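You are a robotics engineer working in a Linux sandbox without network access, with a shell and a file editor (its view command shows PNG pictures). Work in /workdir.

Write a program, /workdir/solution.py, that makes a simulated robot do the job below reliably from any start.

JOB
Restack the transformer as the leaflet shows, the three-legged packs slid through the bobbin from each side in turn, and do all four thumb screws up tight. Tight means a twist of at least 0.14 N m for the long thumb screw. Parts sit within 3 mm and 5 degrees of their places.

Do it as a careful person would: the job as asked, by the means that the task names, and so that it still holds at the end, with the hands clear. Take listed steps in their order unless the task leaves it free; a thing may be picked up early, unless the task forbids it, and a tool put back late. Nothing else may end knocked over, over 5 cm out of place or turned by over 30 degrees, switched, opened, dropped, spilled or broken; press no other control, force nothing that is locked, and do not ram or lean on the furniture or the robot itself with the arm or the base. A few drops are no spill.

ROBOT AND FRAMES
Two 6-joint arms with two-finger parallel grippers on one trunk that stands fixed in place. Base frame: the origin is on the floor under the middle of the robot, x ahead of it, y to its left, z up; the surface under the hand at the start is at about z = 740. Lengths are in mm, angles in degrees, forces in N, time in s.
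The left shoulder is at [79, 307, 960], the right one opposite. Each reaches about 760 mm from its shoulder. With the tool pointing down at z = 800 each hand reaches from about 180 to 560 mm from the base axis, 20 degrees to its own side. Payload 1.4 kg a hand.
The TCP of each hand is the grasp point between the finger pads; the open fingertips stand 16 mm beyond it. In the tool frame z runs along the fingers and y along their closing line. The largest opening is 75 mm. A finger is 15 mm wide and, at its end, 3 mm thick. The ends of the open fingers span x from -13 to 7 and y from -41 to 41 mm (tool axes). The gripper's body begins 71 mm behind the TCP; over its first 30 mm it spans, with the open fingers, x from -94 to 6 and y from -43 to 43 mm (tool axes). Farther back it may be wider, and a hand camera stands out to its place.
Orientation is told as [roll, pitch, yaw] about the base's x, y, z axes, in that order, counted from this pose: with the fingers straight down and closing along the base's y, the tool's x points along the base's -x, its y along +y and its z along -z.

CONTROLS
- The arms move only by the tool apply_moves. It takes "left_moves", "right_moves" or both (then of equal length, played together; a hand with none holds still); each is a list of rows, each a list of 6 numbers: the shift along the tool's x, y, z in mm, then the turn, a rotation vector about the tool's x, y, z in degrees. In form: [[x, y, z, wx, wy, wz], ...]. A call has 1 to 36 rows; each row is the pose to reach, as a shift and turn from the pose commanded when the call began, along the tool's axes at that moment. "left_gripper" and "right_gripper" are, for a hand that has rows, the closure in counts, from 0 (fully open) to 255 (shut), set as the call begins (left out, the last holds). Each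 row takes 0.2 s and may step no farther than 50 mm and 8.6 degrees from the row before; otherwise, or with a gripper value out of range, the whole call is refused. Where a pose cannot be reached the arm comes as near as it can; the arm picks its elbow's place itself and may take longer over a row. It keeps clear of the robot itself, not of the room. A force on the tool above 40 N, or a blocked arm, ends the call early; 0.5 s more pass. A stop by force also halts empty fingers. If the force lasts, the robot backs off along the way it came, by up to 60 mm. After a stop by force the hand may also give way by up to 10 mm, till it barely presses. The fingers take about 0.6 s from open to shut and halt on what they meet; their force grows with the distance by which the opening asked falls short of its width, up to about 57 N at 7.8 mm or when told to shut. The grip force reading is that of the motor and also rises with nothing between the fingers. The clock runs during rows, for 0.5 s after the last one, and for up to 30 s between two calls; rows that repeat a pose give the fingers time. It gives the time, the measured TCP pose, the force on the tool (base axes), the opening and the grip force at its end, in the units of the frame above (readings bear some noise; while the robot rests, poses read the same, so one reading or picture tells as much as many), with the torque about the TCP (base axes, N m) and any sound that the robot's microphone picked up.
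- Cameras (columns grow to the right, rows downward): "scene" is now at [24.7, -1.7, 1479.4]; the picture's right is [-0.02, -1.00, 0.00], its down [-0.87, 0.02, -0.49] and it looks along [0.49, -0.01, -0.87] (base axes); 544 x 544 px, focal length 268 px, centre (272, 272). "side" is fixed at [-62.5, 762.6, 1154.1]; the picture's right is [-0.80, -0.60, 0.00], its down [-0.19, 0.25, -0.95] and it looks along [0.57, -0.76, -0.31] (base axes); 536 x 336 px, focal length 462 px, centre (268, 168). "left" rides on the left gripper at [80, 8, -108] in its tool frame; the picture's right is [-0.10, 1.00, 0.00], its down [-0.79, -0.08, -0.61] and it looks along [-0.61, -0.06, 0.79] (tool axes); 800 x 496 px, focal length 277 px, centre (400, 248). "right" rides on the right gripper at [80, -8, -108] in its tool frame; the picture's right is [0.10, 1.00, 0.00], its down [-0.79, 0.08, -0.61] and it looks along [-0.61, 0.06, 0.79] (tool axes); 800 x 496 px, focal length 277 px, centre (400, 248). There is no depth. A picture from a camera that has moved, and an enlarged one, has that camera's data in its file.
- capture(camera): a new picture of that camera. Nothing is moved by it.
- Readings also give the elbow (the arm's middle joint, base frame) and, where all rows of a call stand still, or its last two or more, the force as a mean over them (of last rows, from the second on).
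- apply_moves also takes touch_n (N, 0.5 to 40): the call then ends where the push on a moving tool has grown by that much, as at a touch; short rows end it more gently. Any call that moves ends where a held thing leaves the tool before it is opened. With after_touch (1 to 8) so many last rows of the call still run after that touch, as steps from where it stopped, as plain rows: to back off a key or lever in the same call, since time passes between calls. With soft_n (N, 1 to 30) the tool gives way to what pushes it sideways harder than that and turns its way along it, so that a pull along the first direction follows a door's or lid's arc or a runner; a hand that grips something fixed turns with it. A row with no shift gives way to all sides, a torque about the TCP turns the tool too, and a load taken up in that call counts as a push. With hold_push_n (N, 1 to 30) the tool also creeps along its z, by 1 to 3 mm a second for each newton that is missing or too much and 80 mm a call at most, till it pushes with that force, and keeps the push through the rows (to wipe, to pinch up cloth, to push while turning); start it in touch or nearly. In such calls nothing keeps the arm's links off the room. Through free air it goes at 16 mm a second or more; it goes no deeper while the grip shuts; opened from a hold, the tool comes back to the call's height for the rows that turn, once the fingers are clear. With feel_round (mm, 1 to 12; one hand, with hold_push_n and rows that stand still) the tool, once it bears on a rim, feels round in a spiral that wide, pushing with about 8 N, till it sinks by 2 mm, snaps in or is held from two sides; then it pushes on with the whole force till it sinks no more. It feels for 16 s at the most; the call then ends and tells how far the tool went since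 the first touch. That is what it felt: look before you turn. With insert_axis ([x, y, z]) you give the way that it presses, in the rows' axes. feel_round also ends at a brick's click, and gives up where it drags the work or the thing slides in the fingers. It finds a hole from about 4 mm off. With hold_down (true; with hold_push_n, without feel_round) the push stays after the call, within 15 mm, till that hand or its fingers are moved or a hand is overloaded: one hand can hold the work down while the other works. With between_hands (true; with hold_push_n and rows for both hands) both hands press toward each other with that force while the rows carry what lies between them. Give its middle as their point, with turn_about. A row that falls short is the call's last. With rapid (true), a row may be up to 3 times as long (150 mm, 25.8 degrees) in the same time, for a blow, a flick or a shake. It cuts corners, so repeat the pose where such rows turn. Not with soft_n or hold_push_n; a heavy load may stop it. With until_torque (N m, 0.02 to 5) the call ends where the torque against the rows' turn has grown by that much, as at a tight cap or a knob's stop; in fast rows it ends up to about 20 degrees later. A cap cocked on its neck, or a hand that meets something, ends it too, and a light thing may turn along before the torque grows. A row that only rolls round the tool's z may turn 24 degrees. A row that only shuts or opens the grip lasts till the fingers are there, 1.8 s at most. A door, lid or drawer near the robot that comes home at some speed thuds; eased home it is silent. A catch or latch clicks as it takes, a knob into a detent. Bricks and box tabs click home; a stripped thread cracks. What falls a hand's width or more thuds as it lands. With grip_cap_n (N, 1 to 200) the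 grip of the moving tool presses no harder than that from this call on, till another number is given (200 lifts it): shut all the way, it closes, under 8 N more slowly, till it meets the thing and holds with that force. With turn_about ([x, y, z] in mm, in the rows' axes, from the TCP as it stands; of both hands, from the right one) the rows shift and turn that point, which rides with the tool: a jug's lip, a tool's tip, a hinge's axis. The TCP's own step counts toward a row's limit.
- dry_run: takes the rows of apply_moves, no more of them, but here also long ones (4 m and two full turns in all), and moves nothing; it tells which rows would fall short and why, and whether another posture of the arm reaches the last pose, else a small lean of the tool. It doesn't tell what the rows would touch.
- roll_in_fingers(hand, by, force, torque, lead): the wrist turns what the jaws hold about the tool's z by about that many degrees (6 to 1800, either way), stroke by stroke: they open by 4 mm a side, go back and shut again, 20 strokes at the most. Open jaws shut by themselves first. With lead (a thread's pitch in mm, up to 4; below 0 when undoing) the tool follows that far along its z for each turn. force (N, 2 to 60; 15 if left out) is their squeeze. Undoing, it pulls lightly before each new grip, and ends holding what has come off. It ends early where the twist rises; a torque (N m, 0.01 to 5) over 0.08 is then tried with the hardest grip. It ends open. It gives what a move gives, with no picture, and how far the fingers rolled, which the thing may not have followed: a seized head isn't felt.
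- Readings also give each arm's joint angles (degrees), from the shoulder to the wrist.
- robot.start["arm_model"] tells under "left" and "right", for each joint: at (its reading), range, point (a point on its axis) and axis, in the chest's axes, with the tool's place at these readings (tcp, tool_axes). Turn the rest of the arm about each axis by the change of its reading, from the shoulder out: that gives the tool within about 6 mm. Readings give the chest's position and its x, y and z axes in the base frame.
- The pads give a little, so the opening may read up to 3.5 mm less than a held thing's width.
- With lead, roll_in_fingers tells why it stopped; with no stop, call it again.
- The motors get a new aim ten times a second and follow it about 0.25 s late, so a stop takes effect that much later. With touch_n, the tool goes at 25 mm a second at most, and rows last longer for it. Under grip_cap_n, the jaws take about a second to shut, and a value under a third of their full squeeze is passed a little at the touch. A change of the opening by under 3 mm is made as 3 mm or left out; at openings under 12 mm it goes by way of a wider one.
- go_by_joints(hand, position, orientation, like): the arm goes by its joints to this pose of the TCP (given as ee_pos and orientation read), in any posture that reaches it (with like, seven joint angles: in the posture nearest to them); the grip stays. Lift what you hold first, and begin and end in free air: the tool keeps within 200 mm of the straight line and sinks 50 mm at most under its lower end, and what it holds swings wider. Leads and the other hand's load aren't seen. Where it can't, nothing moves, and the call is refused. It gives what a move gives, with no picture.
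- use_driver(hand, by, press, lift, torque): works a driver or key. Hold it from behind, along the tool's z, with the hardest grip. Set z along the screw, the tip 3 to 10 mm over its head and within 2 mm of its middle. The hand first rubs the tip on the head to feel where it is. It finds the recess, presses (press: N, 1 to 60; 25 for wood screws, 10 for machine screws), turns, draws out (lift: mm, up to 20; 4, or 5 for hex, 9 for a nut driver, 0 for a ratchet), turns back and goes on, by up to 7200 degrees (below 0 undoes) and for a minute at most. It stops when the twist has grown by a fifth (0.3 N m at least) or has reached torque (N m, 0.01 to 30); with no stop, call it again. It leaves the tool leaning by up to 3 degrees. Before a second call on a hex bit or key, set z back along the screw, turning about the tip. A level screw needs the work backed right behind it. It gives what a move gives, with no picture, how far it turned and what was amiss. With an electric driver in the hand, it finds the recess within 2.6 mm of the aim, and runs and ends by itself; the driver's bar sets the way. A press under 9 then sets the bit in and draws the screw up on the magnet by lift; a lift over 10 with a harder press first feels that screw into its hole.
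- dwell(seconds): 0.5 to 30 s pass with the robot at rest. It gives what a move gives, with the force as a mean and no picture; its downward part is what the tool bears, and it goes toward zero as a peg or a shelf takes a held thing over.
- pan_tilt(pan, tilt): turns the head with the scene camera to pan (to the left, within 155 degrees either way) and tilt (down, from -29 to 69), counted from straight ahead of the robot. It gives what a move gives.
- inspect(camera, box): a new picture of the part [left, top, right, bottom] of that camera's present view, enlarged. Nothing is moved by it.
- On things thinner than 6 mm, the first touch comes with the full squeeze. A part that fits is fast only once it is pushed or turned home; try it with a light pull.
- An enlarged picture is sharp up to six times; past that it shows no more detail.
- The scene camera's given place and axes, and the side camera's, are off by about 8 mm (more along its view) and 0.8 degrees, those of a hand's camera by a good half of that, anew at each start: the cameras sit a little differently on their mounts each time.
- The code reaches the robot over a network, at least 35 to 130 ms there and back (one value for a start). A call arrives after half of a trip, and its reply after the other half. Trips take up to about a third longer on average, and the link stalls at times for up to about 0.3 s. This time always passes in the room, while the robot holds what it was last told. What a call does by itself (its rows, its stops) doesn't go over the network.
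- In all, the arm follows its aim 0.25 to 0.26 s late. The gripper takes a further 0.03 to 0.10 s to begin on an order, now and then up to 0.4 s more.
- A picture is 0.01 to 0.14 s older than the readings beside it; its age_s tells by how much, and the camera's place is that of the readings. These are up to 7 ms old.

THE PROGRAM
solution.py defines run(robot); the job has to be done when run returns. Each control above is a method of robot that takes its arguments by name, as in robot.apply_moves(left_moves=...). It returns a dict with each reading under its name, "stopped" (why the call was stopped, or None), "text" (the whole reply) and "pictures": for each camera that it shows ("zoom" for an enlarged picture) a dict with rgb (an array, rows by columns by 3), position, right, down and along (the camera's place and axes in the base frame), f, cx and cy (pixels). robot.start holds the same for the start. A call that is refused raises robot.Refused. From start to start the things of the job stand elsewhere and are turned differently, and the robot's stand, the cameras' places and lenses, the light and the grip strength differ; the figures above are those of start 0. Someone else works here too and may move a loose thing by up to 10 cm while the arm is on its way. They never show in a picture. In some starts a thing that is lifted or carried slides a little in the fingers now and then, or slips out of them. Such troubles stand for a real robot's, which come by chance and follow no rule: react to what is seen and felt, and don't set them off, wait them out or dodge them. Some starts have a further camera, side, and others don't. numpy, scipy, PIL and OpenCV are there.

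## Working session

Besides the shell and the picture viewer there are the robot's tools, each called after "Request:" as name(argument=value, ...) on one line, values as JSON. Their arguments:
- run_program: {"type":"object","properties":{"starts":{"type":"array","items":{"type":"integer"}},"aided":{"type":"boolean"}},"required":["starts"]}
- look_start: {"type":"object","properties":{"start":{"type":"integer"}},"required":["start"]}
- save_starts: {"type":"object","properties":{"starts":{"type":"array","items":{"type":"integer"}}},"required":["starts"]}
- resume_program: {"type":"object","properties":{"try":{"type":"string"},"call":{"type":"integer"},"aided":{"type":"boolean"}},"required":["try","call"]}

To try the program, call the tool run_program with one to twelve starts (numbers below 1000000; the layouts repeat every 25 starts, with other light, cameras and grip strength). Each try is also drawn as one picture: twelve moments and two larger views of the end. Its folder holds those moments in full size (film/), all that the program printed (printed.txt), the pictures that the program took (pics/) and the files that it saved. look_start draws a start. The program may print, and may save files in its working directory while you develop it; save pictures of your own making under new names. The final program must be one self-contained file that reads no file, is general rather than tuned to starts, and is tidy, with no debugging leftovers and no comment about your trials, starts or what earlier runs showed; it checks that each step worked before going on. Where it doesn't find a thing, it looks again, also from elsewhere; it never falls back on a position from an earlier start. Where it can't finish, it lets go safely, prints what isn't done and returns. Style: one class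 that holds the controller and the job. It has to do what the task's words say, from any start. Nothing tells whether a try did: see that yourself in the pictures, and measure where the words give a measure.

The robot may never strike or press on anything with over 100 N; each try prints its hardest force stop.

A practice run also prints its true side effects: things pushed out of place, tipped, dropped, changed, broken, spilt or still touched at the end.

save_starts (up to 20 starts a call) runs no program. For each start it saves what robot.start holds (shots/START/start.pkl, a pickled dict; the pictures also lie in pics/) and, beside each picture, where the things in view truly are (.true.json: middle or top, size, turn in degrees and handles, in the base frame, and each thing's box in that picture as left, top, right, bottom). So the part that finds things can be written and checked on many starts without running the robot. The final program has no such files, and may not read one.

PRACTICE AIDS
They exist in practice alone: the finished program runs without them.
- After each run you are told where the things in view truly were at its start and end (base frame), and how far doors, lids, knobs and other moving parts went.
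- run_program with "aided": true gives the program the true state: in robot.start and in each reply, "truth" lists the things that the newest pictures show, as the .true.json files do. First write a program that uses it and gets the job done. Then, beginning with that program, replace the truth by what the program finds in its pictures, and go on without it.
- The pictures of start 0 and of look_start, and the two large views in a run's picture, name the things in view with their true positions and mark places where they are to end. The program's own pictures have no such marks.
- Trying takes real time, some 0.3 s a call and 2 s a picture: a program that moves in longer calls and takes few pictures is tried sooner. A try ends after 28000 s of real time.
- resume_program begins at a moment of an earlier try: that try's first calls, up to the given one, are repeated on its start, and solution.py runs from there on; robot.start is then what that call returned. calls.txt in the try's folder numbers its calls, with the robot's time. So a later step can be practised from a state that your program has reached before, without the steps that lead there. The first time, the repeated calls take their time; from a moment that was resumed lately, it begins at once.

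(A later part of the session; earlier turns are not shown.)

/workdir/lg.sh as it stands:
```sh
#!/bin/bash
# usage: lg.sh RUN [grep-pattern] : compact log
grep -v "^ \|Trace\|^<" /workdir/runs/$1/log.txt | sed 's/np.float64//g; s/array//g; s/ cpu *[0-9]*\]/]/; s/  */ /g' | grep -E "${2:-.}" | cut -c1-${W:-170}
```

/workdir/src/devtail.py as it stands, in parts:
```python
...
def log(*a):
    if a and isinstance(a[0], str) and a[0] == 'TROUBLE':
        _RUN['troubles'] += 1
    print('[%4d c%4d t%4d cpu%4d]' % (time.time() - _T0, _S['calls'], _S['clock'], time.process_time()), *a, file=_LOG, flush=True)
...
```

```bash
cd /workdir; W=200 ./lg.sh 031_start0 | awk '/c 220 /,/c 341 /' | grep -v "again\|refit" | cut -d']' -f2- | cut -c1-170
```

```text
 work left 0.69 207 [ 0.94 -0.21 1.12 -0.08 -0.07 -0.1 ]
 TRUTH ['stra 0 22 20 y-90 t0']
 placed straight pack 0.53 131 [-0.43 -0.28 -0.43]
 CHECKPOINT p7
 options [(2.3), (4.7)]
 STEP three-legged pack right 2.3 [ 7.55 -163.52 -11.58 -0.27 0.17 -179.53] [ 12. 53. 76. 43. 55. -74.] [ 29. 60. 56. 46. 59. -54.]
 fixture 0.46 190 [-1.71 0.68 -1.3 -0.06 -0.06 0.06]
 look three-legged pack 0.9 259 [ 2.94 -1.21 -0.23 0.1 -0.18 -0.28]
 look three-legged pack 0.88 255 [-0.53 -0.27 -0.49 -0.1 0.18 0.08]
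 at pick [-0.18 0.45 0.68 -0. -0.1 -0. ]
 gripped 65.1 57.2
 grip 0.7 237 [-0.41 0.04 -0.11 -0.08 -0.04 0.06]
 work right 0.66 163 [ 0.37 1.01 -0.45 0.06 0.03 -0. ]
 grip 0.46 237 [-0.36 -0.09 0.25 -0.12 0.45 -0.07]
 work right 0.64 107 [-1.38 1.43 0.01 0.09 0.04 0.09]
 grip 0.51 237 [-0.15 0.14 0.15 0.09 -0.14 -0.01]
 at [ 2.19 -2.54 -0.19 -0.37 -0.24 -0.39] [2.33 2.73 0.43] ['thre 2 -47 24 y-90 t0']
 work right 0.71 119 [ 0.3 -0.6 0.1 -0.03 0.04 0.01]
 grip 0.5 237 [-0.01 0.01 0.05 0.03 -0.02 0.03]
 at [-0.92 0.47 -0.12 -0. 0.01 -0.09] [0.95 0.52 0.12] ['thre -1 -40 21 y-90 t0']
 work right 0.73 118 [ 0.01 0.48 0.21 0.02 -0.02 0.03]
 grip 0.51 237 [-0.01 0.01 -0.02 0.09 -0.02 0.05]
 at [-0.69 -1.03 -0.3 -0.1 0.07 -0.12] [0.72 1.09 0.36] ['thre -1 -42 21 y-90 t0']
 work right 0.71 155 [ 0.2 -0.2 0.25 0.02 -0.03 -0.01]
 grip 0.48 232 [-0.06 -0.02 0.02 -0.01 -0.15 -0.04]
 at [-0.75 -0.58 -0.91 -0.06 -0.01 0.02] [0.76 0.59 0.93] ['thre -1 -35 20 y-90 t0']
 at [-0.22 -0.45 0.31 0.04 -0.2 -0.16] [0.26 0.52 0.42] ['thre 0 -27 22 y-90 t0']
 at [-0.27 0.14 0.72 0.06 0.03 0.16] [0.33 0.22 0.76] ['thre 0 -18 22 y-90 t0']
 at [ 0.47 0.31 0.24 -0.04 0.01 0.24] [0.54 0.42 0.25] ['thre 0 -10 21 y-90 t0']
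 work right 0.64 173 [ 0.18 -0.19 0.11 0.03 -0.03 -0.08]
 grip 0.53 180 [ 0. -0.04 0.04 -0.01 0.04 -0.01]
 work right 0.79 140 [-0.58 0.97 0.06 0.03 0. 0.07]
 grip 0.48 179 [ 0.15 0.01 -0.09 -0.01 0.16 -0.03]
 at [-0.09 -1.85 -0.68 -0.29 0.01 -0.14] [0.13 1.91 0.78] ['thre 0 -8 20 y-90 t0']
 work right 0.67 175 [ 0.1 -0.14 0.06 -0. 0.01 0.06]
 grip 0.45 169 [-0.14 0.01 0.15 -0.04 -0.06 -0.02]
 at [0.14 0.64 0.84 0.07 0.01 0.15] [0.19 0.71 0.87] ['thre 0 -6 22 y-90 t0']
 work right 0.74 153 [ 0.57 -0.22 1.48 0.12 -0.11 0.01]
 TRUTH ['woun 0 0 17 y90 t0', 'thre 0 5 12 y90 t0', 'thre 0 -5 20 y-90 t0']
 placed three-legged pack 0.56 176 [ 0.04 0.68 -0.03]
 CHECKPOINT p8
 options []
 options []
 options []
 fixture 0.69 65 [-2.74 1.88 -1.73 0. 0.01 0.01]
 look straight pack 0.19 70 [ 9.35 -8.2 -0.05 0. 0.21 -0.99]
 found straight pack 0.85 [ -94.58 -257.5 -12.44 -3.21 -0.34 1.24]
 TROUBLE no hand can take a straight pack ['woun 0 0 17 y90 t0', 'stra 0 23 4 y-90 t0', 'thre 0 -5 4 y-90 t0', 'stra -95 -255 -11 y-90 t0', 'thre 0 5 12 y90 t0', 'stra 0 
 foot 0.52 215 [ 0.33 -0.36 -0. 0. 0. -0.01]
 options [(2.2)]
 STEP straight pack right 2.2 [ -94.41 -256.08 -12.36 -5.65 -0.32 0.1 ] [ 5. 32. 112. 33. 63. -82.] [ 29. 58. 56. 49. 61. -55.]
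 fixture 0.79 20 [-0.3 -0. 0.18 0.01 0. 0.01]
 look straight pack 0.99 136 [-2.59 1.13 -1.93 6.19 0.82 0.44]
 look straight pack 0.97 136 [-0.04 -0.48 -0.09 0.06 0.09 -0. ]
 at pick [-1.03 0.28 -0.18 0.12 0.09 -0.44]
 gripped 65.1 56.6
 grip 0.74 122 [-1.1 0.08 -0.15 -0.19 0.07 0.09]
 work right 0.69 192 [ 1.04 0.07 -0.36 0. -0.02 -0.11]
 grip 0.5 122 [ 0.02 -0.02 0.13 -0.01 0. 0.04]
 work right 0.67 150 [-2.25 2.52 0.43 0.08 0.05 0.46]
 grip 0.43 121 [-0.14 0. 0.03 -0.04 0.01 0.06]
 at [ 0.87 -3.96 0.11 -0.12 -0.02 -0.41] [0.87 4.15 0.12] ['stra 1 -33 36 y-90 t1']
 work right 0.67 176 [ 0.69 -0.52 0.09 0.07 -0.04 -0.18]
 grip 0.47 122 [ 0.19 -0.01 -0.25 0.01 -0. -0.01]
 at [-0.46 0.58 -0.05 0.02 -0.13 -0.01] [0.46 0.58 0.11] ['stra 0 -21 29 y-90 t1']
 at [-0.46 0.58 -0.05 0.02 -0.13 -0.01] [0.46 0.58 0.11] ['stra 0 -21 29 y-90 t1']
 work right 0.69 199 [ 0.36 -0.05 1.4 -0.02 -0.13 0.06]
 TRUTH ['stra -1 -21 28 y-90 t0']
 placed straight pack 0.53 136 [-1.15 0.6 -0.08]
 at pick [ 0.11 -0.13 0.05 -0.06 0.06 0.4 ]
 gripped 65.1 56.9
 work right 0.66 179 [-0.54 -0.14 -1.46 0.02 0.07 -0. ]
 at [-0.16 -0.6 0.29 -0.06 0.02 -0.02] [0.16 0.61 0.3 ] ['stra 0 -23 28 y-90 t0']
 work right 0.69 202 [ 0.98 0.1 1.67 -0.01 -0.13 -0. ]
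 TRUTH ['stra 0 -21 28 y-91 t0']
 placed straight pack 0.48 136 [ 0.19 0.3 -0.77]
 CHECKPOINT p9
 options [(2.1)]
 STEP three-legged pack left 2.1 [ 11.32 166.37 -12.92 0.14 -0.62 -0.21] [ -8. 53. 73. 50. 114. 80.] [-27. 57. 56. 55. 112. 59.]
 fixture 0.41 61 [-1.32 0.24 0.44 -0. -0.01 0.01]
 look three-legged pack 0.94 245 [-2.22 1.12 -0.89 0.29 0.55 0.53]
 look three-legged pack 0.95 243 [-0.69 -2.18 -0.78 0.03 0.24 -0.47]
 at pick [ 0.03 1.07 0.35 -0.01 -0.13 0.03]
 gripped 65.1 57.2
 grip 0.71 228 [ 0.52 -0.02 -0.46 0.19 -0.13 -0.03]
 work left 0.64 179 [ 0.07 0.68 -1.79 -0.05 0.33 -0.03]
 grip 0.47 227 [-0.01 -0.02 0.07 -0. 0.15 -0.06]
 work left 0.7 119 [-1.21 -1.76 -0.18 0.02 0.02 -0.08]
 grip 0.5 228 [-0.08 -0.02 0.06 0.05 -0.25 0.03]
 at [ 1.05 2.75 -0.32 0.04 0.15 -0.01] [1.05 2.75 0.4 ] ['thre 1 47 32 y90 t0']
 work left 0.73 125 [-0.05 0.19 0.18 0.05 -0.05 -0.07]
 grip 0.51 228 [ 0.02 -0. -0.01 -0.02 -0.03 0.03]
 at [ 0.82 -0.35 0.26 0.08 -0.35 0.09] [0.85 0.39 0.45] ['thre 1 40 30 y90 t0']
 work left 0.67 162 [-0.02 -0.25 0.25 -0.08 0.04 0.01]
 grip 0.45 228 [-0.05 -0.02 -0.05 -0.12 0.39 0.03]
 at [-0.5 0.54 -0.78 0.33 -0.12 0.28] [0.58 0.67 0.96] ['thre 0 34 29 y90 t0']
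 at [-0.86 0.26 -0.37 -0.08 0.15 -0.01] [0.87 0.26 0.47] ['thre 0 26 29 y90 t1']
 at [-1.27 0.98 -0.59 0.12 0.28 0.12] [1.31 1.04 0.76] ['thre -1 19 29 y90 t1']
 at [-1.15 1.77 -0.35 0.53 0.23 -0.02] [1.15 1.77 0.64] ['thre -1 12 29 y90 t1']
 work left 0.69 180 [ 0.27 0.24 0.22 -0.04 0.06 -0.04]
 grip 0.49 165 [-0.13 0.01 0.14 -0.15 -0.08 0.07]
 work left 0.7 179 [ 0.04 -0.35 0.03 -0.08 0.03 0.03]
 grip 0.6 157 [ 0.2 0.03 -0.08 0.01 0.25 0.05]
 at [-0.31 0.29 -0.19 0.21 0.12 0.03] [0.32 0.3 0.32] ['thre 0 6 29 y90 t1']
 work left 0.65 189 [ 0.96 0.33 1.35 -0.14 -0.06 -0.04]
 TRUTH ['woun 0 0 17 y90 t0', 'thre 0 -5 20 y-90 t0', 'thre 0 6 28 y90 t0']
 placed three-legged pack 0.57 184 [-0.29 0.11 -0.15]
 CHECKPOINT p10
 SQUARE left [-35. 50. 79. 24. 72. -32.] [ -6.62 0. 12.6 0. 148. 0. ]
 work left 0.71 193 [ 0.02 -0.93 0.36 -0.23 0.26 0.08]
 work left 0.69 201 [-0.89 0.15 -1.01 0.02 0.05 -0.02]
 squeezed 55.0 22.0 ['woun 0 0 17 y90 t0', 'stra 0 22 4 y-90 t0', 'thre 0 -5 4 y-90 t0', 'stra 0 -22 28 y-91 t0', 'thre 0 5 12 y90 t0', 'stra 0 22 20 y-90 t0', 'thre 0 -5
 work left 0.65 327 [ 0.72 -0.75 1.66 -0.09 -0.2 -0.15]
 placed bobbin 0.72 156 [-0.47 0.21 0.3 ]
 CHECKPOINT p11
 options [(1.4)]
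 STEP bracket left 1.4 [ 19.18 410.34 -27.14 -11.51 9.81 80.82] [ 18. 57. 67. 50. 81. -64.] [-30. 49. 70. 41. 78. -29.]
 fixture 0.33 35 [-0. -0.37 -0.17 -0. 0.01 -0.03]
 look bracket 0.77 205 [-3.15 -1.04 0.23 1.21 1.91 -0.21]
 look bracket 0.74 174 [-0.48 -0.78 -1.18 -0.01 0.3 0.03]
 at pick [-0.4 -0.14 0.55 0.17 0.11 -0.11]
 gripped 1.2 57.6
 grip 0.57 108 [-0.71 0.21 1.78 -0.14 0.43 -0.08]
 work left 0.59 367 [ 0.17 0.31 0.26 0.04 -0.01 -0.06]
 grip 0.59 108 [ 0. -0.01 -0.17 0.09 -0.2 0.04]
 work left 0.58 337 [-0.88 -1.21 -1.02 0.02 0.12 -0.05]
 grip 0.58 107 [-0.02 -0.01 -0.19 0.09 -0.19 0.06]
 at [ 0.79 1.47 2. 0.04 -0.23 -0.03] [0.79 1.48 2.11] []
 work left 0.57 357 [ 0.31 0.52 -0.12 -0.1 0.11 0.05]
 grip 0.54 109 [-0.72 0.12 1.42 -0.33 -0.28 -0.57]
 at [ 1.13 -0.96 -0.04 0.03 -0.4 0.56] [1.13 1.22 0.23] []
 work left 0.59 338 [-0.34 -0.07 -0.06 0.01 0.06 0. ]
 grip 0.59 106 [-0.12 -0.12 -0.43 0.09 -0.65 0.09]
 at [ 0.07 0.2 0.6 -0.13 -0.52 -0.13] [0.07 0.26 0.85] []
 at [ 0.07 0.2 0.6 -0.13 -0.52 -0.13] [0.07 0.26 0.85] []
 work left 0.6 341 [ 0.66 -0.06 1.42 -0.11 -0.11 -0.04]
 TRUTH ['stra 0 22 20 y-90 t0', 'clam -2 24 39 y90 t0']
 placed bracket 0.44 162 [-2.09 -0.72 0.07]
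 at pick [ 0.19 0.81 -0.47 0.16 -0.3 -0.21]
 gripped 1.2 56.8
 work left 0.56 358 [-0.44 0.31 -1.51 0.15 0.06 0.07]
 at [ 0.25 0.63 0.57 0.08 -0.16 0.07] [0.25 0.66 0.65] []
 work left 0.59 347 [ 0.66 -0.59 1.61 -0.1 -0.05 -0.1 ]
 TRUTH ['stra 0 22 20 y-90 t0', 'clam 1 23 39 y90 t0']
 placed bracket 0.48 143 [ 1.22 -0.76 0.06]
 at pick [-0.04 0.33 0.56 0.08 -0. 0. ]
 gripped 1.2 56.9
 work left 0.55 354 [-0.65 0.61 -1.61 0.04 0.14 0.03]
 at [ 0.43 0.81 0.68 0.22 -0.06 0.07] [0.43 0.84 0.71] []
 work left 0.58 350 [-0.01 -0.93 1.64 -0.09 -0.1 -0.15]
 TRUTH ['stra 0 22 20 y-90 t0', 'clam 0 25 39 y89 t0']
 placed bracket 0.54 158 [ 0.27 0.74 -0.58]
 CHECKPOINT p12
 options [(1.2)]
 STEP bracket right 1.2 [ -2.29 -378.26 -21.26 0.02 -0.67 111.86] [ 0. 41. 99. 25. 119. 67.] [ 37. 47. 76. 28. 108. 34.]
 fixture 0.45 47 [-0.05 -0.23 0.18 -0. 0.06 0.04]
 look bracket 0.72 166 [-2.3 -1.16 -0.63 -1.4 2.06 0.03]
 look bracket 0.67 165 [-0.47 0.61 -1.25 -0.25 0.08 0.04]
 at pick [-0.28 -0. -0.18 -0.08 0.04 -0.01]
 gripped 1.2 57.0
 grip 0.58 111 [-0.54 -0.44 -0.07 -0.03 -0.19 0.03]
 work right 0.63 322 [ 0.85 -0.3 -0.1 -0.34 0.47 -0.16]
 grip 0.49 106 [0.12 0.04 0.02 0.1 0.03 0.06]
 work right 0.61 310 [-0.31 0.05 0.25 0.01 0. -0.02]
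 grip 0.61 106 [-0.03 -0.01 -0.11 -0.02 -0.12 0.01]
 at [-0.86 0.11 0.45 0.1 0.07 0.06] [0.86 0.14 0.48] []
 work right 0.63 271 [ 0.32 0.54 -0.11 0.08 -0.12 0.08]
 grip 0.65 106 [-0.08 -0. 0.23 0.11 -0.06 -0.09]
 at [-0.55 -0.36 0.18 -0.19 0.12 0.04] [0.55 0.37 0.23] []
 at [-0.55 -0.36 0.18 -0.19 0.12 0.04] [0.55 0.37 0.23] []
 work right 0.58 257 [ 0.17 0.39 1.7 0.11 -0.14 0.13]
 TRUTH ['stra 0 -22 28 y-91 t0', 'clam 3 -23 39 y-90 t0']
 placed bracket 0.46 166 [2.46 0.64 0.02]
 at pick [-0.1 -0.46 0.62 -0.16 0.08 0.08]
 gripped 1.2 56.6
 work right 0.61 288 [-1.87 0.9 -1.52 -0.07 0.14 0.11]
 at [ 0.09 -0.23 0.74 -0.07 -0.01 -0.05] [0.09 0.26 0.74] []
 work right 0.58 257 [ 1.27 -1.03 1.32 0.2 -0.47 -0.17]
 TRUTH ['stra 0 -22 28 y-90 t0', 'clam 0 -23 39 y-90 t0']
 placed bracket 0.44 166 [0.26 0.94 0.12]
 CHECKPOINT p13
 options [(13.3)]
 options [(13.3), (7.6), (4.9), (7.4)]
 ASIDE thumb screw right 3.9 [ 126.97 -50.31 -15.94 100.82 12.32 -134.79] [27. 68. 53. 17. 97. 12.] [ 44. 37. 122. -29. 76. -8.]
 fixture 0.68 31 [ 0.96 0. 1.69 -0.01 -0.02 0. ]
 look thumb screw 0.58 70 [ 3.35 3.97 0.48 0.09 -0.75 -0.87]
 look thumb screw 0.62 51 [-0.37 0.32 0.71 -0.23 -0.49 0.54]
 at pick [-0.08 1.03 1.32 0.11 -0.22 0.09]
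 gripped 16.4 57.2
 grip 0.56 44 [ 0.91 1.2 -0.31 -0.41 7.33 -0.19]
 grip 0.54 46 [ 0.14 -0.64 0.35 -0.3 -1.46 -0.02]
 options [(13.3), (1.2)]
 STEP thumb screw left 1.2 [-125.6 29.14 -13.03 82.96 47.55 -95.92] [-45. 46. 90. 47. 83. 73.] [-26. 41. 117. -51. 107. 3.]
 fixture 0.58 179 [-0.52 -0.65 0.2 -0.04 0. -0.04]
 look thumb screw 0.74 141 [-2.44 -5.62 1.3 -0.17 -0.14 -2.55]
 look thumb screw 0.68 139 [-0.16 0.23 0.91 2.25 -1.47 -0.33]
 at pick [-0.13 0.45 0.17 -0.15 0.11 -0. ]
 gripped 16.4 57.0
 grip 0.63 120 [-0.65 0.28 -1.3 0.04 -4.18 -0.13]
 post right [ -22. -257. 238.] [ 19. 10. 106. 30. 59. -90.]
 scene 0.51 240 [ 0.4 -0.2 0.04 -0. -0. -0.18]
 work right 0.62 286 [-2.02 1.37 -3.69 -0.12 0.45 0.21]
 screw 0.6 202 [ 26.6 -20.06 60.02] [2.85 2.34] centre [ 27.95 -21.7 92.96] ['long 28 -22 94 y119 t4']
 grip [ 1.26 -0.14 3.17 -0.11 3.18 0.39]
 placed bracket 0.47 338 [-0.11 1.06 0.33]
 at [ 2.23 -2.12 21.4 2.86 2.33 0.36] [ 0.52 0.87 21.52] []
 at [ 2.23 -2.12 21.4 2.86 2.33 0.36] [ 0.52 0.87 21.52] []
 scene 0.53 230 [ 0.41 -0.26 0.04 -0. -0. -0.23]
 work right 0.62 275 [ 1.1 0.16 0.54 -0.06 0.13 0.09]
 screw 0.54 203 [ 24.44 -20.01 45.3 ] [0.12 0.12] centre [ 24.51 -20.08 78.3 ] ['long 25 -20 79 y119 t0']
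 grip [ 0.03 -0.1 -0.86 -0.04 -0.22 0.18]
 placed bracket 0.45 326 [-0.27 1.1 0.12]
 at [-2.17 0.82 6.8 0.12 0.12 0.15] [2.29 0.95 6.8 ] []
 at [-2.17 0.82 6.8 0.12 0.12 0.15] [2.29 0.95 6.8 ] []
 scene 0.53 227 [ 0.39 -0.24 0.04 -0. -0. -0.19]
 work right 0.63 270 [ 0.26 0.04 0.2 0.06 0.01 -0.02]
 screw 0.57 202 [ 27.24 -21.01 37.91] [ 0.14 -0.49] centre [ 26.96 -21.09 70.91] ['long 27 -22 72 y119 t0']
 grip [-0.26 -0.17 -0.04 -0.08 -0.13 0.37]
 placed bracket 0.45 325 [-0.21 1.1 0.12]
 at [-0.03 -0.2 -0.59 0.14 -0.49 -0.05] [0.48 0.09 0.59] []
 at [-0.03 0.25 0.94 0.13 0.28 0.07] [0.33 0.39 0.94] []
 lower (0.7, 0) 17.2 18.5 [ 28.3 -24.16 34.49]
 scene 0.54 222 [ 0.4 -0.29 0.04 -0. -0. -0.2 ]
 work right 0.64 270 [-0.15 0.12 -0.08 -0.07 -0.36 -0.01]
 screw 0.57 196 [ 29. -23.72 34.62] [-0.31 -0.19] centre [ 28.9 -23.55 67.62] ['long 29 -24 68 y119 t1']
 grip [-0.26 1.06 0.48 0.05 0.33 -0.24]
 lower (2.2, 0) 18.6 17.2 [ 27.01 -21.27 33.18]
 scene 0.53 224 [ 0.38 -0.25 0.03 -0. -0. -0.21]
 work right 0.64 263 [ 0.06 0.03 -0.07 0.01 -0.01 0.01]
 screw 0.57 186 [ 26.11 -22. 31.67] [-0.18 -0.08] centre [ 26.07 -21.9 64.67] ['long 26 -22 65 y119 t0']
 grip [ 1.47 -0.95 0.37 0.04 0.14 -0.18]
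 lower (1.5, 1.4) 15.7 15.1 [ 27.63 -20.8 31.08]
 scene 0.54 226 [ 0.39 -0.29 0.04 -0. -0. -0.19]
 work right 0.63 263 [ 0.13 -0.09 0.16 0.09 0.28 -0. ]
 screw 0.59 195 [ 28.08 -20.77 32.73] [-0.35 -0.7 ] centre [ 27.68 -20.57 65.73] ['long 28 -20 66 y119 t0']
 grip [-1.56 0.12 -0.55 -0.04 -0.48 0.2 ]
 lower (1.5, -1.4) 16.7 17.7 [ 28.39 -24.26 33.73]
 scene 0.54 220 [ 0.39 -0.3 0.04 -0. -0. -0.2 ]
 work right 0.62 269 [-0.25 -0.02 -0.07 -0.09 0.09 0.1 ]
 screw 0.55 192 [ 28.63 -23.25 35.09] [-0.46 -0.82] centre [ 28.15 -22.98 68.08] ['long 29 -23 67 y119 t1']
 grip [-1.21 0.69 -0.88 -0.04 -0.04 0.17]
 lower (0, 0) 19.1 18.5 [ 29.21 -22.68 34.47]
 scene 0.54 222 [ 0.4 -0.33 0.02 -0. -0. -0.18]
 work right 0.63 262 [-0.03 0.02 -0.01 0. -0.07 -0. ]
 screw 0.53 193 [ 29.11 -22.84 33.93] [-0.26 -0.41] centre [ 28.87 -22.69 66.93] ['long 29 -23 66 y119 t0']
 grip [ 0.51 -0.07 0.19 0.02 0.03 -0.1 ]
 scene 0.55 225 [ 0.39 -0.32 0.04 -0. -0. -0.17]
 work right 0.62 269 [-0.05 0.06 -0.11 -0.16 -0.24 -0.01]
 screw 0.57 193 [ 31.76 -24.02 42.76] [-0.34 -0.5 ] centre [ 31.47 -23.83 75.76] ['long 32 -24 76 y119 t1']
 grip [ 2.59 0.51 0.9 0.05 0.65 -0.25]
 placed bracket 0.43 338 [ 1.07 -0.05 -1.03]
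 at [ 3.83 -1.85 4.26 -0.34 -0.5 -0.05] [4.36 2.2 4.26] []
 at [ 3.83 -1.85 4.26 -0.34 -0.5 -0.05] [4.36 2.2 4.26] []
 scene 0.53 234 [ 0.38 -0.3 0.04 -0. -0. -0.17]
 work right 0.62 272 [ 0.08 -0.04 0.19 0.21 0.28 -0.01]
 screw 0.56 202 [ 27.45 -22.72 41.06] [-0.34 -0.75] centre [ 27.02 -22.53 74.06] ['long 28 -23 74 y119 t0']
 grip [-1.29 -1.19 -0.55 -0.07 -0.74 0.35]
 placed bracket 0.42 337 [ 0.93 -0.23 -1.72]
 at [-0.66 -0.31 2.56 -0.34 -0.75 -0.03] [0.12 0.66 2.56] []
 at [-0.66 -0.31 2.56 -0.34 -0.75 -0.03] [0.12 0.66 2.56] []
 scene 0.53 234 [ 0.4 -0.34 0.03 -0. -0. -0.16]
 work right 0.62 272 [-0. -0.06 -0. -0.04 0.01 -0.01]
 screw 0.55 192 [ 27.96 -20.91 39.19] [ 0.19 -0.02] centre [ 27.95 -21.02 72.19] ['long 28 -21 72 y119 t1']
 grip [-0.51 1.15 -0.17 -0.02 0.21 0.08]
 placed bracket 0.42 337 [ 0.91 -0.21 -1.72]
 at [ 0.62 0.95 0.69 0.19 -0.02 -0.22] [0.64 1.15 0.69] []
 at [ 0.62 0.95 0.69 0.19 -0.02 -0.22] [0.64 1.15 0.69] []
 scene 0.53 232 [ 0.4 -0.32 0.04 -0. -0. -0.18]
 work right 0.62 272 [-0.21 0.28 0.16 0.09 0.04 -0. ]
 screw 0.55 194 [ 27.46 -22.32 40.16] [-0.11 0.01] centre [ 27.47 -22.26 73.16] ['long 28 -23 73 y119 t1']
< truncated lines 271-297 >
....13 -0.59 -1.43]
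 found thumb screw 0.7 [ 138.77 -126.79 -13. 85.32 29.7 -118.79]
 found thumb screw 0.6 [ 141.98 -163.78 -11.95 -53.83 70.59 60.27]
 options [(17.8)]
 options [(17.8), (7.4), (6.8), (11.6)]
 ASIDE thumb screw right 5.8 [ 138.77 -126.79 -13. 85.32 29.7 -118.79] [ 16. 74. 38. 36. 77. -16.] [ 44. 37. 116. -18. 78. -9.]
 fixture 0.59 68 [-0.27 0.68 -1.71 0. 0.03 0.03]
 look thumb screw 0.55 140 [ 0.65 0.26 -1.11 -0.22 0.21 -0.3 ]
 fixture 0.66 92 [ 0.63 -0.82 0.64 -0.09 0.02 0.08]
 fixture 0.65 59 [-0.56 -0.38 -0.36 -0.02 0.01 0.01]
 at pick [ 0.8 -1.05 -0.06 -0.09 -0.37 -0.18]
 gripped 16.4 56.9
 grip 0.61 43 [ 1.69 -0.05 0.43 0. 2.03 -0.02]
 grip 0.62 42 [-0.13 0. 0.11 -0. 0.2 -0. ]
 options [(0.9)]
 STEP thumb screw left 0.9 [-124.26 30.5 -11.5 85.62 35.04 -84.46] [-45. 46. 90. 47. 83. 74.] [-26. 41. 117. -52. 107. 3.]
 fixture 0.6 184 [-0.06 0.25 -0.27 -0.04 0. -0.05]
 look thumb screw 0.76 136 [ 2.17 1.33 2.21 -0.02 0.16 1.48]
 look thumb screw 0.68 138 [-0.55 -0.19 -0.6 -0.44 0.26 0.17]
 at pick [-0.55 0.12 -0.4 -0.19 0.08 -0.24]
 gripped 16.4 56.7
 grip 0.65 120 [-0.81 0.31 -1.09 0.02 -2.06 -0.07]
 post right [ -22. -257. 238.] [ 19. 10. 106. 30. 59. -90.]
 scene 0.5 246 [ 0.39 -0.24 0.05 -0. -0. -0.19]
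 work right 0.61 280 [-0.3 1.35 -2.54 0.02 0.47 0.06]
 screw 0.52 194 [ 23.14 -20.03 59.6 ] [1.92 2.7 ] centre [ 24.7 -21.14 92.55] ['long 25 -21 93 y119 t4']
 grip [ 0.72 0.34 2.54 0.13 2.9 -0.42]
 placed bracket 0.43 338 [-0.11 -1.62 -3.17]
 at [-0.81 1.51 21. 1.93 2.69 0.21] [ 3.63 3.53 21.1 ] []
 at [-0.81 1.51 21. 1.93 2.69 0.21] [ 3.63 3.53 21.1 ] []
 scene 0.52 229 [ 0.4 -0.3 0.04 -0. -0. -0.19]
 work right 0.59 269 [ 0.17 -0.25 -0.06 -0.11 0.01 0.18]
 screw 0.55 202 [ 28.05 -23.24 48.85] [ 1.06 -0.99] centre [ 27.48 -23.84 81.84] ['long 28 -24 82 y120 t1']
 grip [ 0.14 -0.85 -0.07 -0.29 0.2 1.21]
 placed bracket 0.41 338 [ 1.92 -1.28 -2.64]
 at [-1.14 -1.15 10.33 1.05 -0.99 0.25] [ 0.41 0.37 10.35] []
 at [-1.14 -1.15 10.33 1.05 -0.99 0.25] [ 0.41 0.37 10.35] []
 scene 0.51 233 [ 0.39 -0.29 0.04 -0. -0. -0.21]
 work right 0.59 271 [ 0.19 0.14 -0.22 -0.48 0. -0.01]
 screw 0.49 201 [ 28.11 -23.61 38.17] [-0.14 0.88] centre [ 28.62 -23.53 71.17] ['long 29 -24 72 y119 t1']
 grip [-0.26 0.54 0.63 0.09 0.4 -0.41]
 placed bracket 0.46 333 [ 4.14 -0.8 -1.42]
 at [-1.03 -0.86 -0.34 -0.14 0.88 0.05] [1.95 1. 0.33] []
 at [-1.03 -0.86 -0.34 -0.14 0.88 0.05] [1.95 1. 0.33] []
 scene 0.53 234 [ 0.38 -0.36 0.03 -0. -0. -0.15]
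 work right 0.61 267 [-0.03 -0.07 -0.2 -0.05 0.02 -0.01]
 screw 0.44 199 [ 29.84 -22.06 36.81] [ 0.3 -0.47] centre [ 29.57 -22.24 69.81] ['long 30 -23 71 y119 t0']
 TROUBLE the screw doesn't show in the fingers ['woun 0 0 17 y90 t0', 'stra 0 22 4 y-90 t0', 'thre 0 -5 4 y-90 t0', 'stra 4 -24 28 y-92 t0', 'thre 0 5 12 y90 t0', 'stra 0
 grip 0.42 118 [-0.9 -0.37 -1.9 0.15 -4.26 -0.49]
 grip 0.63 120 [-0.21 0.05 -0.25 -0.03 0.14 0.08]
 foot 0.51 288 [ 0.34 0.08 0.05 0. -0. -0.05]
 found thumb screw 0.62 [120.09 -4.63 -11.19 -14.73 79.62 17.58]
 options [(1.3)]
 STEP thumb screw left 1.3 [-123.83 29.65 -10.39 -9.61 80.85 36.18] [-29. 50. 82. 52. 94. -59.] [-27. 40. 116. -48. 107. 4.]
 fixture 0.43 126 [-3.21 -1.34 -1.5 0.01 -0. -0.03]
 look thumb screw 0.68 136 [ 0.13 0.65 0.05 -0.45 0.66 0.82]
 look thumb screw 0.63 137 [ 0.22 0.33 -0.13 0.35 -0.64 0.07]
 at pick [-1.06 -0.61 -0.19 0.06 0.27 -0.2 ]
 gripped 16.4 57.2
 grip 0.61 119 [-0.47 -0.03 0.18 0.06 0.56 -0.19]
 post right [ -22. -257. 238.] [ 19. 10. 106. 30. 59. -90.]
 scene 0.51 247 [ 0.39 -0.26 0.05 -0. -0. -0.21]
 work right 0.6 278 [ 0.57 -0.75 -2.89 -0.22 0.4 -0.14]
 screw 0.57 187 [ 26.73 -20.78 56.7 ] [0.01 1.85] centre [ 27.79 -20.79 89.69] ['long 28 -21 91 y120 t2']
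 grip [ 3.15 1.92 0.3 0.16 1.04 -0.58]
 placed bracket 0.42 338 [ 4.86 -1.01 -1.83]
 at [-2.13 2.17 18.17 0.02 1.85 0.3 ] [ 4.06 2.19 18.2 ] []
 at [-2.13 2.17 18.17 0.02 1.85 0.3 ] [ 4.06 2.19 18.2 ] []
 scene 0.53 240 [ 0.39 -0.35 0.04 -0. -0. -0.16]
 work right 0.6 267 [ 0.56 0.12 0.2 -0.46 0.24 0.18]
 screw 0.49 188 [ 29.5 -22.83 44.52] [-0.15 0.41] centre [ 29.74 -22.75 77.52] ['long 30 -23 79 y120 t1']
 grip [ 0.17 -0.53 -0.18 0.03 -0.25 -0.11]
 placed bracket 0.46 338 [ 4.75 -0.88 -1.7 ]
 at [-0.75 0.12 6.02 -0.14 0.41 0.19] [1.18 0.03 6.02] []
 at [-0.75 0.12 6.02 -0.14 0.41 0.19] [1.18 0.03 6.02] []
 scene 0.53 235 [ 0.39 -0.29 0.04 -0. -0. -0.2 ]
 work right 0.61 268 [-0.05 0.04 -0.02 -0.03 -0.04 0.01]
 screw 0.46 183 [ 30.95 -21.01 39.22] [2. 0.25] centre [ 31.09 -22.16 72.2 ] ['long 31 -23 73 y120 t1']
 grip [-0.75 0.51 0.53 -0.3 1.57 1.22]
 placed bracket 0.46 336 [ 5.03 -0.97 -2.15]
 at [ 0.24 -0.03 0.68 2. 0.25 -0.11] [0.06 2.07 0.72] []
 at [ 0.24 -0.03 0.68 2. 0.25 -0.11] [0.06 2.07 0.72] []
 scene 0.51 234 [ 0.41 -0.31 0.03 -0. -0. -0.2 ]
 work right 0.59 275 [-0.01 0.15 -0.03 0.08 -0.13 0.03]
 screw 0.51 197 [ 31.74 -25.36 40.89] [-0.53 -0.99] centre [ 31.17 -25.06 73.89] ['long 31 -25 75 y120 t1']
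 grip [ 0.67 -1.4 0.32 -0.02 -0.77 0.09]
 placed bracket 0.46 337 [ 6.55 -0.43 -0.39]
 at [-1.74 -2.86 2.38 -0.53 -0.99 0.08] [1.01 3.41 2.39] []
 at [-1.74 -2.86 2.38 -0.53 -0.99 0.08] [1.01 3.41 2.39] []
 scene 0.51 241 [ 0.41 -0.27 0.04 -0. -0. -0.23]
 work right 0.61 274 [ 0.02 -0.09 -0.03 -0.03 0.11 -0.01]
 screw 0.51 188 [ 32.48 -21.9 38.97] [-0.39 -0.16] centre [ 32.39 -21.68 71.97] ['long 32 -22 73 y120 t0']
 grip [-0.69 0.68 -0.36 0.01 -0.26 -0.04]
 placed bracket 0.47 336 [ 7.1 -0.23 0.36]
 at [-0.67 -0. 0.47 -0.39 -0.16 -0.23] [0.56 0.41 0.47] []
 at [ 0.55 -0.21 1.42 -0.07 -0.19 0. ] [0.75 0.28 1.42] []
 lower (0.7, 0) 17.7 19.6 [ 31.45 -22.77 35.66]
 scene 0.5 234 [ 0.4 -0.38 0.03 -0. -0. -0.15]
 work right 0.6 270 [ 0.01 0.13 -0.28 -0.02 -0.06 -0. ]
 screw 0.52 186 [ 30.47 -22.66 33.73] [-0.46 -0.45] centre [ 30.21 -22.4 66.73] ['long 30 -23 68 y120 t1']
 grip [ 1.91 -0.13 0.26 0.1 0.57 -0.44]
 lower (2.2, 0) 17.7 17.2 [ 28.37 -22. 33.23]
 scene 0.49 235 [ 0.42 -0.28 0.04 -0. -0. -0.23]
 work right 0.6 269 [ 0.01 -0.25 -0.03 -0.05 0.18 -0.01]
 screw 0.51 179 [ 28.74 -22.13 34.12] [ 0.09 -1.23] centre [ 28.03 -22.19 67.11] ['long 28 -23 68 y120 t1']
 grip [-0.93 -0.14 0.13 -0.07 -0.02 0.29]
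 lower (1.5, 1.4) 18.1 17.0 [ 28.25 -21.16 32.96]
 scene 0.5 238 [ 0.41 -0.26 0.04 -0. -0. -0.23]
 work right 0.61 266 [ 0.41 0.07 0.2 0.03 -0.06 -0.06]
 screw 0.51 183 [ 28.53 -21.2 34.23] [ 0.13 -1.13] centre [ 27.89 -21.28 67.22] ['long 28 -22 68 y119 t1']
 grip [-1.28 -0.36 -0.1 -0.12 -0.04 0.5 ]
 lower (1.5, -1.4) 18.2 18.0 [ 28.12 -23.59 34.05]
 scene 0.51 234 [ 0.41 -0.31 0.04 -0. -0. -0.23]
 work right 0.6 266 [-0.04 -0.07 0.01 -0.01 0. -0.01]
 screw 0.5 174 [ 28.04 -23.07 35.2 ] [-0.61 -0.46] centre [ 27.78 -22.71 68.2 ] ['long 28 -23 68 y120 t1']
 grip [-0.98 0.82 -0.88 0.11 -0.2 -0.48]
 lower (0, 0) 19.2 18.8 [ 30.04 -23.53 34.83]
 scene 0.5 232 [ 0.45 -0.33 0.03 -0. -0. -0.21]
 work right 0.61 269 [-0.26 0.11 -0.24 -0.01 0.02 0.1 ]
 screw 0.5 182 [ 29.91 -24.25 33.74] [-0.51 -0.72] centre [ 29.5 -23.95 66.73] ['long 30 -24 68 y120 t1']
 grip [ 0.96 -0.51 0.69 0.02 0.03 -0.09]
 scene 0.51 237 [ 0.41 -0.35 0.03 -0. -0. -0.18]
 work right 0.59 278 [-0.13 0.12 0.08 0.07 -0.15 -0. ]
 screw 0.5 195 [ 31.59 -24.96 40.52] [-0.39 -0.78] centre [ 31.15 -24.74 73.52] ['long 31 -25 74 y120 t1']
 grip [ 2.28 -0.02 0.07 0.04 0.32 -0.16]
 placed bracket 0.51 336 [ 5.82 -0.5 0.8 ]
 at [-0.93 -3.03 2.02 -0.38 -0.78 -0.32] [0.36 3.43 2.02] []
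 at [-0.93 -3.03 2.02 -0.38 -0.78 -0.32] [0.36 3.43 2.02] []
 scene 0.5 240 [ 0.41 -0.37 0.04 -0. -0. -0.16]
 work right 0.6 274 [-0.02 -0.07 -0.13 -0.02 0.08 -0.02]
 screw 0.52 188 [ 32.88 -22.74 38.16] [-1.12 -0.98] centre [ 32.31 -22.09 71.15] ['long 33 -23 73 y120 t0']
 grip [-1.01 -0.01 -0.76 0.03 -1.64 -0.14]
 placed bracket 0.5 336 [ 6.11 -0.39 0.87]
 at [-0.14 -0.14 -0.36 -1.12 -0.98 0.06] [0.88 1.32 0.35] []
 at [-0.14 -0.14 -0.36 -1.12 -0.98 0.06] [0.88 1.32 0.35] []
 scene 0.5 242 [ 0.42 -0.32 0.03 -0. -0. -0.19]
 work right 0.6 271 [ 0.35 0.24 0.19 0.01 -0.04 -0.04]
 screw 0.49 189 [ 33.63 -20.68 38.06] [ 1.42 -0.83] centre [ 33.16 -21.49 71.04] ['long 32 -22 72 y120 t2']
 grip [-0.93 -0.04 0.97 -0.44 0.08 1.58]
 placed bracket 0.44 315 [ 7.42 -0.04 2.04]
 at [-0.54 -1.55 -0.47 1.42 -0.83 0.34] [0.33 0.51 0.45] []
 at [ 0.62 -0.27 1.35 -0.08 -0.06 0.1 ] [0.67 0.36 1.35] []
 lower (0.7, 0) 17.7 17.8 [ 30.73 -22.36 33.77]
 scene 0.49 239 [ 0.44 -0.31 0.04 -0. -0. -0.23]
 work right 0.59 271 [-0.03 -0.18 0.01 -0.04 0.13 -0.01]
 screw 0.5 174 [ 29.43 -20.24 34.89] [1.84 0.16] centre [ 29.52 -21.3 67.87] ['long 30 -22 68 y120 t1']
 grip [-1.05 -0.05 -0.34 -0.18 2.25 0.55]
 lower (2.2, 0) 18.9 18.6 [ 27.98 -21.01 34.62]
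 scene 0.49 237 [ 0.43 -0.3 0.04 -0. -0. -0.24]
 work right 0.6 269 [ 0.06 -0.06 -0.07 0.01 -0.02 -0.03]
 screw 0.54 176 [ 27.35 -22.62 33.97] [-1.8 -0. ] centre [ 27.35 -21.58 66.95] ['long 28 -22 68 y120 t2']
 grip [ 0.64 0.42 0.17 0.42 -0.64 -1.85]
 lower (1.5, 1.4) 17.9 19.5 [ 29.79 -22.34 35.48]
 scene 0.49 236 [ 0.42 -0.37 0.02 -0. -0. -0.17]
 work right 0.61 268 [-0.28 0.08 -0.01 -0.01 0.01 0.12]
 screw 0.54 185 [ 28.92 -22.84 33.81] [-0.89 -1. ] centre [ 28.34 -22.33 66.81] ['long 29 -23 68 y119 t1']
 grip [ 1.71 -0.88 -0.02 0.02 -0.12 -0.09]
 lower (1.5, -1.4) 17.8 17.8 [ 28.83 -24.47 33.78]
 scene 0.48 233 [ 0.4 -0.31 0.04 -0. -0. -0.22]
 work right 0.61 267 [-0.06 -0.01 -0.08 -0.02 -0.01 -0. ]
 screw 0.51 172 [ 30.72 -22.53 33.92] [-0.24 -2.48] centre [ 29.28 -22.39 66.89] ['long 30 -23 68 y119 t1']
 grip [ 0.17 1.47 -1.12 -0.27 -1.03 1.15]
 lower (0, 0) 17.9 18.2 [ 29.62 -22.94 34.19]
 scene 0.49 235 [ 0.41 -0.32 0.04 -0. -0. -0.22]
 work right 0.6 268 [-0.03 -0.06 -0.05 0.02 0.01 -0.01]
 screw 0.55 171 [ 28.94 -23.15 33.94] [0.03 0.59] centre [ 29.28 -23.16 66.94] ['long 30 -23 68 y120 t1']
 grip [ 0.04 0.14 0.87 0.16 1.12 -0.71]
 scene 0.49 239 [ 0.41 -0.33 0.04 -0. -0. -0.2 ]
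 work right 0.6 274 [-0.02 0.04 0.07 -0.01 0. -0.01]
 screw 0.5 185 [ 30.86 -24.23 43.7 ] [-1.01 -0.14] centre [ 30.77 -23.65 76.69] ['long 31 -24 78 y120 t1']
 grip [-0.65 -0.21 -0.51 0.08 -0.75 -0.27]
 placed bracket 0.46 319 [ 7.48 -0.1 2.49]
 at [-2.65 -2.7 5.19 -1.01 -0.14 0.17] [2.55 3.75 5.2 ] []
 at [-2.65 -2.7 5.19 -1.01 -0.14 0.17] [2.55 3.75 5.2 ] []
 scene 0.49 244 [ 0.43 -0.31 0.04 -0. -0. -0.21]
 work right 0.59 275 [ 0.26 0.12 0.04 0.03 -0.04 -0.04]
 screw 0.53 186 [ 32.47 -20.7 38.2 ] [0.41 0.31] centre [ 32.65 -20.94 71.2 ] ['long 33 -21 72 y120 t1']
 grip [-0.34 -0.51 0.44 -0.03 0.32 0.12]
 placed bracket 0.44 319 [7.66 0.09 2.58]
 at [-0.74 -0.86 -0.3 0.41 0.31 -0.09] [1.07 0.56 0.3 ] []
 at [-0.74 -0.86 -0.3 0.41 0.31 -0.09] [1.07 0.56 0.3 ] []
 scene 0.49 245 [ 0.43 -0.28 0.05 -0. -0. -0.23]
 work right 0.59 276 [ 0.01 -0.14 -0.1 0.01 0.02 -0.03]
 screw 0.51 189 [ 33.36 -20.12 40.08] [-0.16 -0.28] centre [ 33.2 -20.03 73.08] ['long 34 -20 74 y120 t0']
 grip [-0.72 0.13 -0.09 -0.02 -0.21 0.07]
 placed bracket 0.4 320 [ 8.41 -0.32 4. ]
 at [-1.18 0.06 1.58 -0.16 -0.28 -0.11] [0.98 0.11 1.58] []
 at [-1.18 0.06 1.58 -0.16 -0.28 -0.11] [0.98 0.11 1.58] []
 scene 0.48 245 [ 0.43 -0.28 0.05 -0. -0. -0.24]
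 work right 0.59 277 [-0.28 0.09 -0.09 -0.02 0.01 0.09]
 screw 0.51 198 [ 33.34 -20.92 36.53] [-0.41 -0.51] centre [ 33.05 -20.69 69.52] ['long 33 -21 71 y120 t1']
 grip [ 0.65 -1.1 -0.39 -0.05 -0.81 0.23]
 placed bracket 0.35 308 [9.82 0.87 4.96]
 scene 0.47 245 [ 0.46 -0.26 0.05 -0. -0. -0.27]
 work right 0.6 276 [-0.03 -0.03 -0.01 0.01 0. -0.01]
 placed bracket 0.32 308 [9.9 1.09 4.15]
 TROUBLE a bracket doesn't lie in its place ['woun 0 0 17 y90 t0', 'stra 0 22 4 y-90 t0', 'thre 0 -5 4 y-90 t0', 'stra 9 -23 28 y-87 t0', 'thre 0 5 12 y90 t0', 'stra 0 22
 grip 0.42 119 [-2.76 -0.31 0.11 0.28 -5.12 -0.76]
 grip 0.65 119 [-0.09 0. -0.14 0.04 0.67 -0.12]
 foot 0.5 292 [ 0.36 -0.01 0.05 0. 0. -0.08]
 found thumb screw 0.62 [121.57 18.18 -11.86 -29.7 79.72 32.86]
 options [(3.4)]
 STEP bracket right 3.4 [ 11.01 -22.2 31.81 0.95 -9.71 -175.03] [ 38. 52. 67. 34. 111. 28.] [ 37. 48. 75. 29. 108. 34.]
 fixture 0.63 310 [ 0.69 -0.49 1.08 -0.08 0.01 -0.01]
 look bracket 0.64 166 [-1.94 0.23 1.7 2.6 0.46 0.03]
 look bracket 0.62 194 [-1.9 -0.26 0.02 -3.66 0.24 -0.01]
 at pick [ 0.11 0.04 0.02 -0.03 0.02 0.15]
 gripped 1.2 56.6
 grip 0.59 114 [ 0.17 -0.59 0.53 0.38 0.07 -0.2 ]
 work right 0.57 325 [ 1.25 -0.61 0.46 -0.13 0.45 -0.3 ]
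 grip 0.53 112 [-0.16 0.05 -0.21 0.05 -0.62 0.05]
 work right 0.56 318 [-1.7 1.24 -1.59 -0.12 0.07 0.16]
 grip 0.63 110 [-0.07 0.02 0.05 0.01 -0.15 -0.07]
 at [ 0.24 -1.56 2.01 0.06 0.09 -0.01] [0.24 1.56 2.05] []
 work right 0.55 292 [-1.77 3.13 -0.26 0.22 -0.06 0.33]
 grip 0.61 109 [0.05 0. 0.04 0.07 0.11 0.07]
 at [ 2.66 -3.32 0.74 -0.41 -0.01 -0.57] [2.67 3.59 0.75] []
 work right 0.56 288 [-0.65 0.31 0.03 0.1 0.02 0.09]
 grip 0.59 112 [-0.05 -0.04 0.12 0.08 -0.06 0.06]
 at [ 1.05 -3.31 0.64 -0.98 -0.17 -0.45] [1.05 3.52 0.73] []
 work right 0.56 288 [ 0.15 0.32 -0.09 -0. 0.01 -0.03]
 grip 0.61 112 [ 0.03 -0.01 0.02 0.07 -0.04 0.03]
 at [ 1.84 -3.13 0.38 -0.78 -0.63 -0.46] [1.84 3.34 0.68] []
 at [ 1.84 -3.13 0.38 -0.78 -0.63 -0.46] [1.84 3.34 0.68] []
 TROUBLE a bracket doesn't come to its place ['woun 0 0 17 y91 t0', 'stra 0 22 4 y-90 t0', 'thre 0 -5 4 y-90 t0', 'stra 11 -23 28 y-77 t0', 'thre 0 6 12 y90 t0', 'stra 0 
 grip 0.59 112 [ 0.09 -0. -0.05 -0.12 0.35 -0.08]
 grip 0.59 112 [-0.04 -0. 0.01 -0.07 -0.07 -0.12]
 foot 0.41 345 [ 0.36 -0.01 0.04 -0. 0. -0.05]
 found thumb screw 0.67 [-92.81 -27.78 -12.49 -69.51 64.05 75.06]
 options [(1.5)]
 STEP bracket right 1.5 [-114.24 -91.88 -17.84 3.73 -10.54 -149.64] [ 38. 31. 115. 8. 99. 6.] [ 35. 54. 60. 44. 103. 35.]
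 fixture 0.65 131 [-1.5 0.75 -0.82 -0.01 -0.01 0.05]
 look bracket 0.6 158 [ 6.82 2.38 -2.21 1.88 2.65 -0.23]
 look bracket 0.65 149 [ 1.9 1.74 -0.73 3.41 3.19 -0.02]
 at pick [ 0.32 -0.33 0.36 -0.06 0.17 0. ]
 gripped 0.0 41.2
 options [(2.6)]
 STEP bracket right 1.6 [-105.53 -87.77 -20.91 -2.08 -1.59 -150.05] [ 34. 33. 114. 7. 91. 6.] [ 36. 52. 65. 39. 104. 35.]
 fixture 0.71 119 [ 0.49 -0.57 -0.4 0.01 0.02 -0. ]
 look bracket 0.3 188 [-3.24 9.87 -0.12 -0.64 0.09 -7.75]
 found bracket 0.54 [-109.07 -83.38 -11.13 -82.37 -14.15 17.09]
 options []
 options []
 options []
 fixture 0.38 44 [-0.98 -0. -0.19 0.01 0. 0.01]
 look bracket 0.71 99 [-6.9 -1.52 0.12 -0.59 -2.41 0.65]
 TROUBLE no hand can take a bracket ['woun 0 0 17 y91 t0', 'stra 0 22 4 y-90 t0', 'thre 0 -5 4 y-90 t0', 'stra 11 -23 28 y-77 t0', 'thre 0 6 12 y90 t0', 'stra 0 22 20 y-9
 foot 0.42 345 [ 0.35 -0.16 0.04 -0. 0. -0.04]
 options []
 options []
 options []
 fixture 0.61 45 [ 0.11 0. -0.43 0.01 -0. 0.04]
 look bracket 0.73 99 [-1.49 -1.52 -0.17 -4.45 -1.76 -0.22]
 TROUBLE no hand can take a bracket ['woun 0 0 17 y91 t0', 'stra 0 22 4 y-90 t0', 'thre 0 -5 4 y-90 t0', 'stra 11 -23 28 y-77 t0', 'thre 0 6 12 y90 t0', 'stra 0 22 20 y-9
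 END 12
```

```bash
cd /workdir; cat > lr.sh <<'EOF'
#!/bin/bash
# usage: lr.sh RUN from to [pattern] : log lines of a call range, compact
grep "^\[" /workdir/runs/$1/log.txt | sed 's/np.float64//g; s/array//g' | awk -v a=$2 -v b=$3 '{s=$0; sub(/^[^c]*c */,"",s); n=s+0; if(n>=a&&n<=b){t=$0; sub(/^[^\]]*\] */,"",t); print n, t}}' | sed -E 's/([0-9]\.[0-9])[0-9]+/\1/g; s/  +/ /g; s/\[ /[/g' | grep -E "${4:-.}" | grep -v "^[0-9]* again" | cut -c1-${W:-130}
EOF
chmod +x lr.sh; ./lr.sh 031_start0 490 504 "screw|lower|placed|TROUB"; echo; ./lr.sh 031_start3 596 615 "screw|lower|placed|TROUB"
```

```text
490 screw 0.5 192 [27.9 -20.9 39.1] [0.1 -0.0] centre [27.9 -21.0 72.1] ['long 28 -21 72 y119 t1']
490 placed bracket 0.4 337 [0.9 -0.2 -1.7]
493 screw 0.5 194 [27.4 -22.3 40.1] [-0.1 0.0] centre [27.4 -22.2 73.1] ['long 28 -23 73 y119 t1']
493 placed bracket 0.4 336 [0.9 -0.1 -1.6]
495 lower (0.7, 0) 17.1 13.8 [27.4 -20.8 29.8 ]
496 lower (0.7, 0) 13.8 10.9 [27.6 -22.6 26.8]
497 lower (0.7, 0) 10.9 8.2 [27.7 -21.8 24.1]
498 lower (0.7, 0) 8.2 8.1 [30.1 -24.0 24.1]
500 placed bracket 0.4 331 [0.3 -1.8 -3.8]
504 screw 0.2 130 [22.7 -10.9 3.7] [1.7 -0.6] centre [22.3 -11.9 36.7] []
504 TROUBLE a screw doesn't stand in its hole ['woun 0 0 17 y90 t0', 'stra 0 22 4 y-90 t0', 'thre 0 -5 4 y-90 t0', 'stra 1 -24 28 

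598 screw 0.5 186 [-28.3 17.3 60.3 ] [-2.7 1.5] centre [-27.4 18.8 93.2] ['long -26 19 93 y-122 t3']
598 placed bracket 0.4 281 [-0.6 -0.4 0.1]
601 screw 0.5 194 [-28.8 20.3 44.4] [0.0 -1.1] centre [-29.5 20.3 77.4] ['long -28 21 78 y-121 t0']
601 placed bracket 0.5 267 [-0.8 -0.2 0.0]
604 screw 0.5 194 [-27.9 21.0 38.5] [0.1 0.2] centre [-27.7 21. 71.5] ['long -26 22 72 y-121 t1']
604 placed bracket 0.5 265 [-0.7 -0.2 0.0]
606 lower (0.7, 0) 16.8 13.3 [-28.2 21.6 29.3]
607 lower (0.7, 0) 13.3 10.3 [-28.7 21.7 26.3]
608 lower (0.7, 0) 10.3 8.6 [-26.7 21.7 24.5]
609 lower (0.7, 0) 8.6 8.1 [-26.5 22.4 24.0]
611 placed bracket 0.4 267 [-0.2 0.5 -0.1]
615 screw 0.3 159 [-27.4 21.1 8.7] [0.0 -3.0] centre [-29.1 21.1 41.7] []
615 TROUBLE a screw doesn't stand in its hole ['woun 0 1 17 y90 t0', 'stra 0 24 20 y-92 t0', 'thre 1 -5 4 y-90 t0', 'stra 1 -21 28
```

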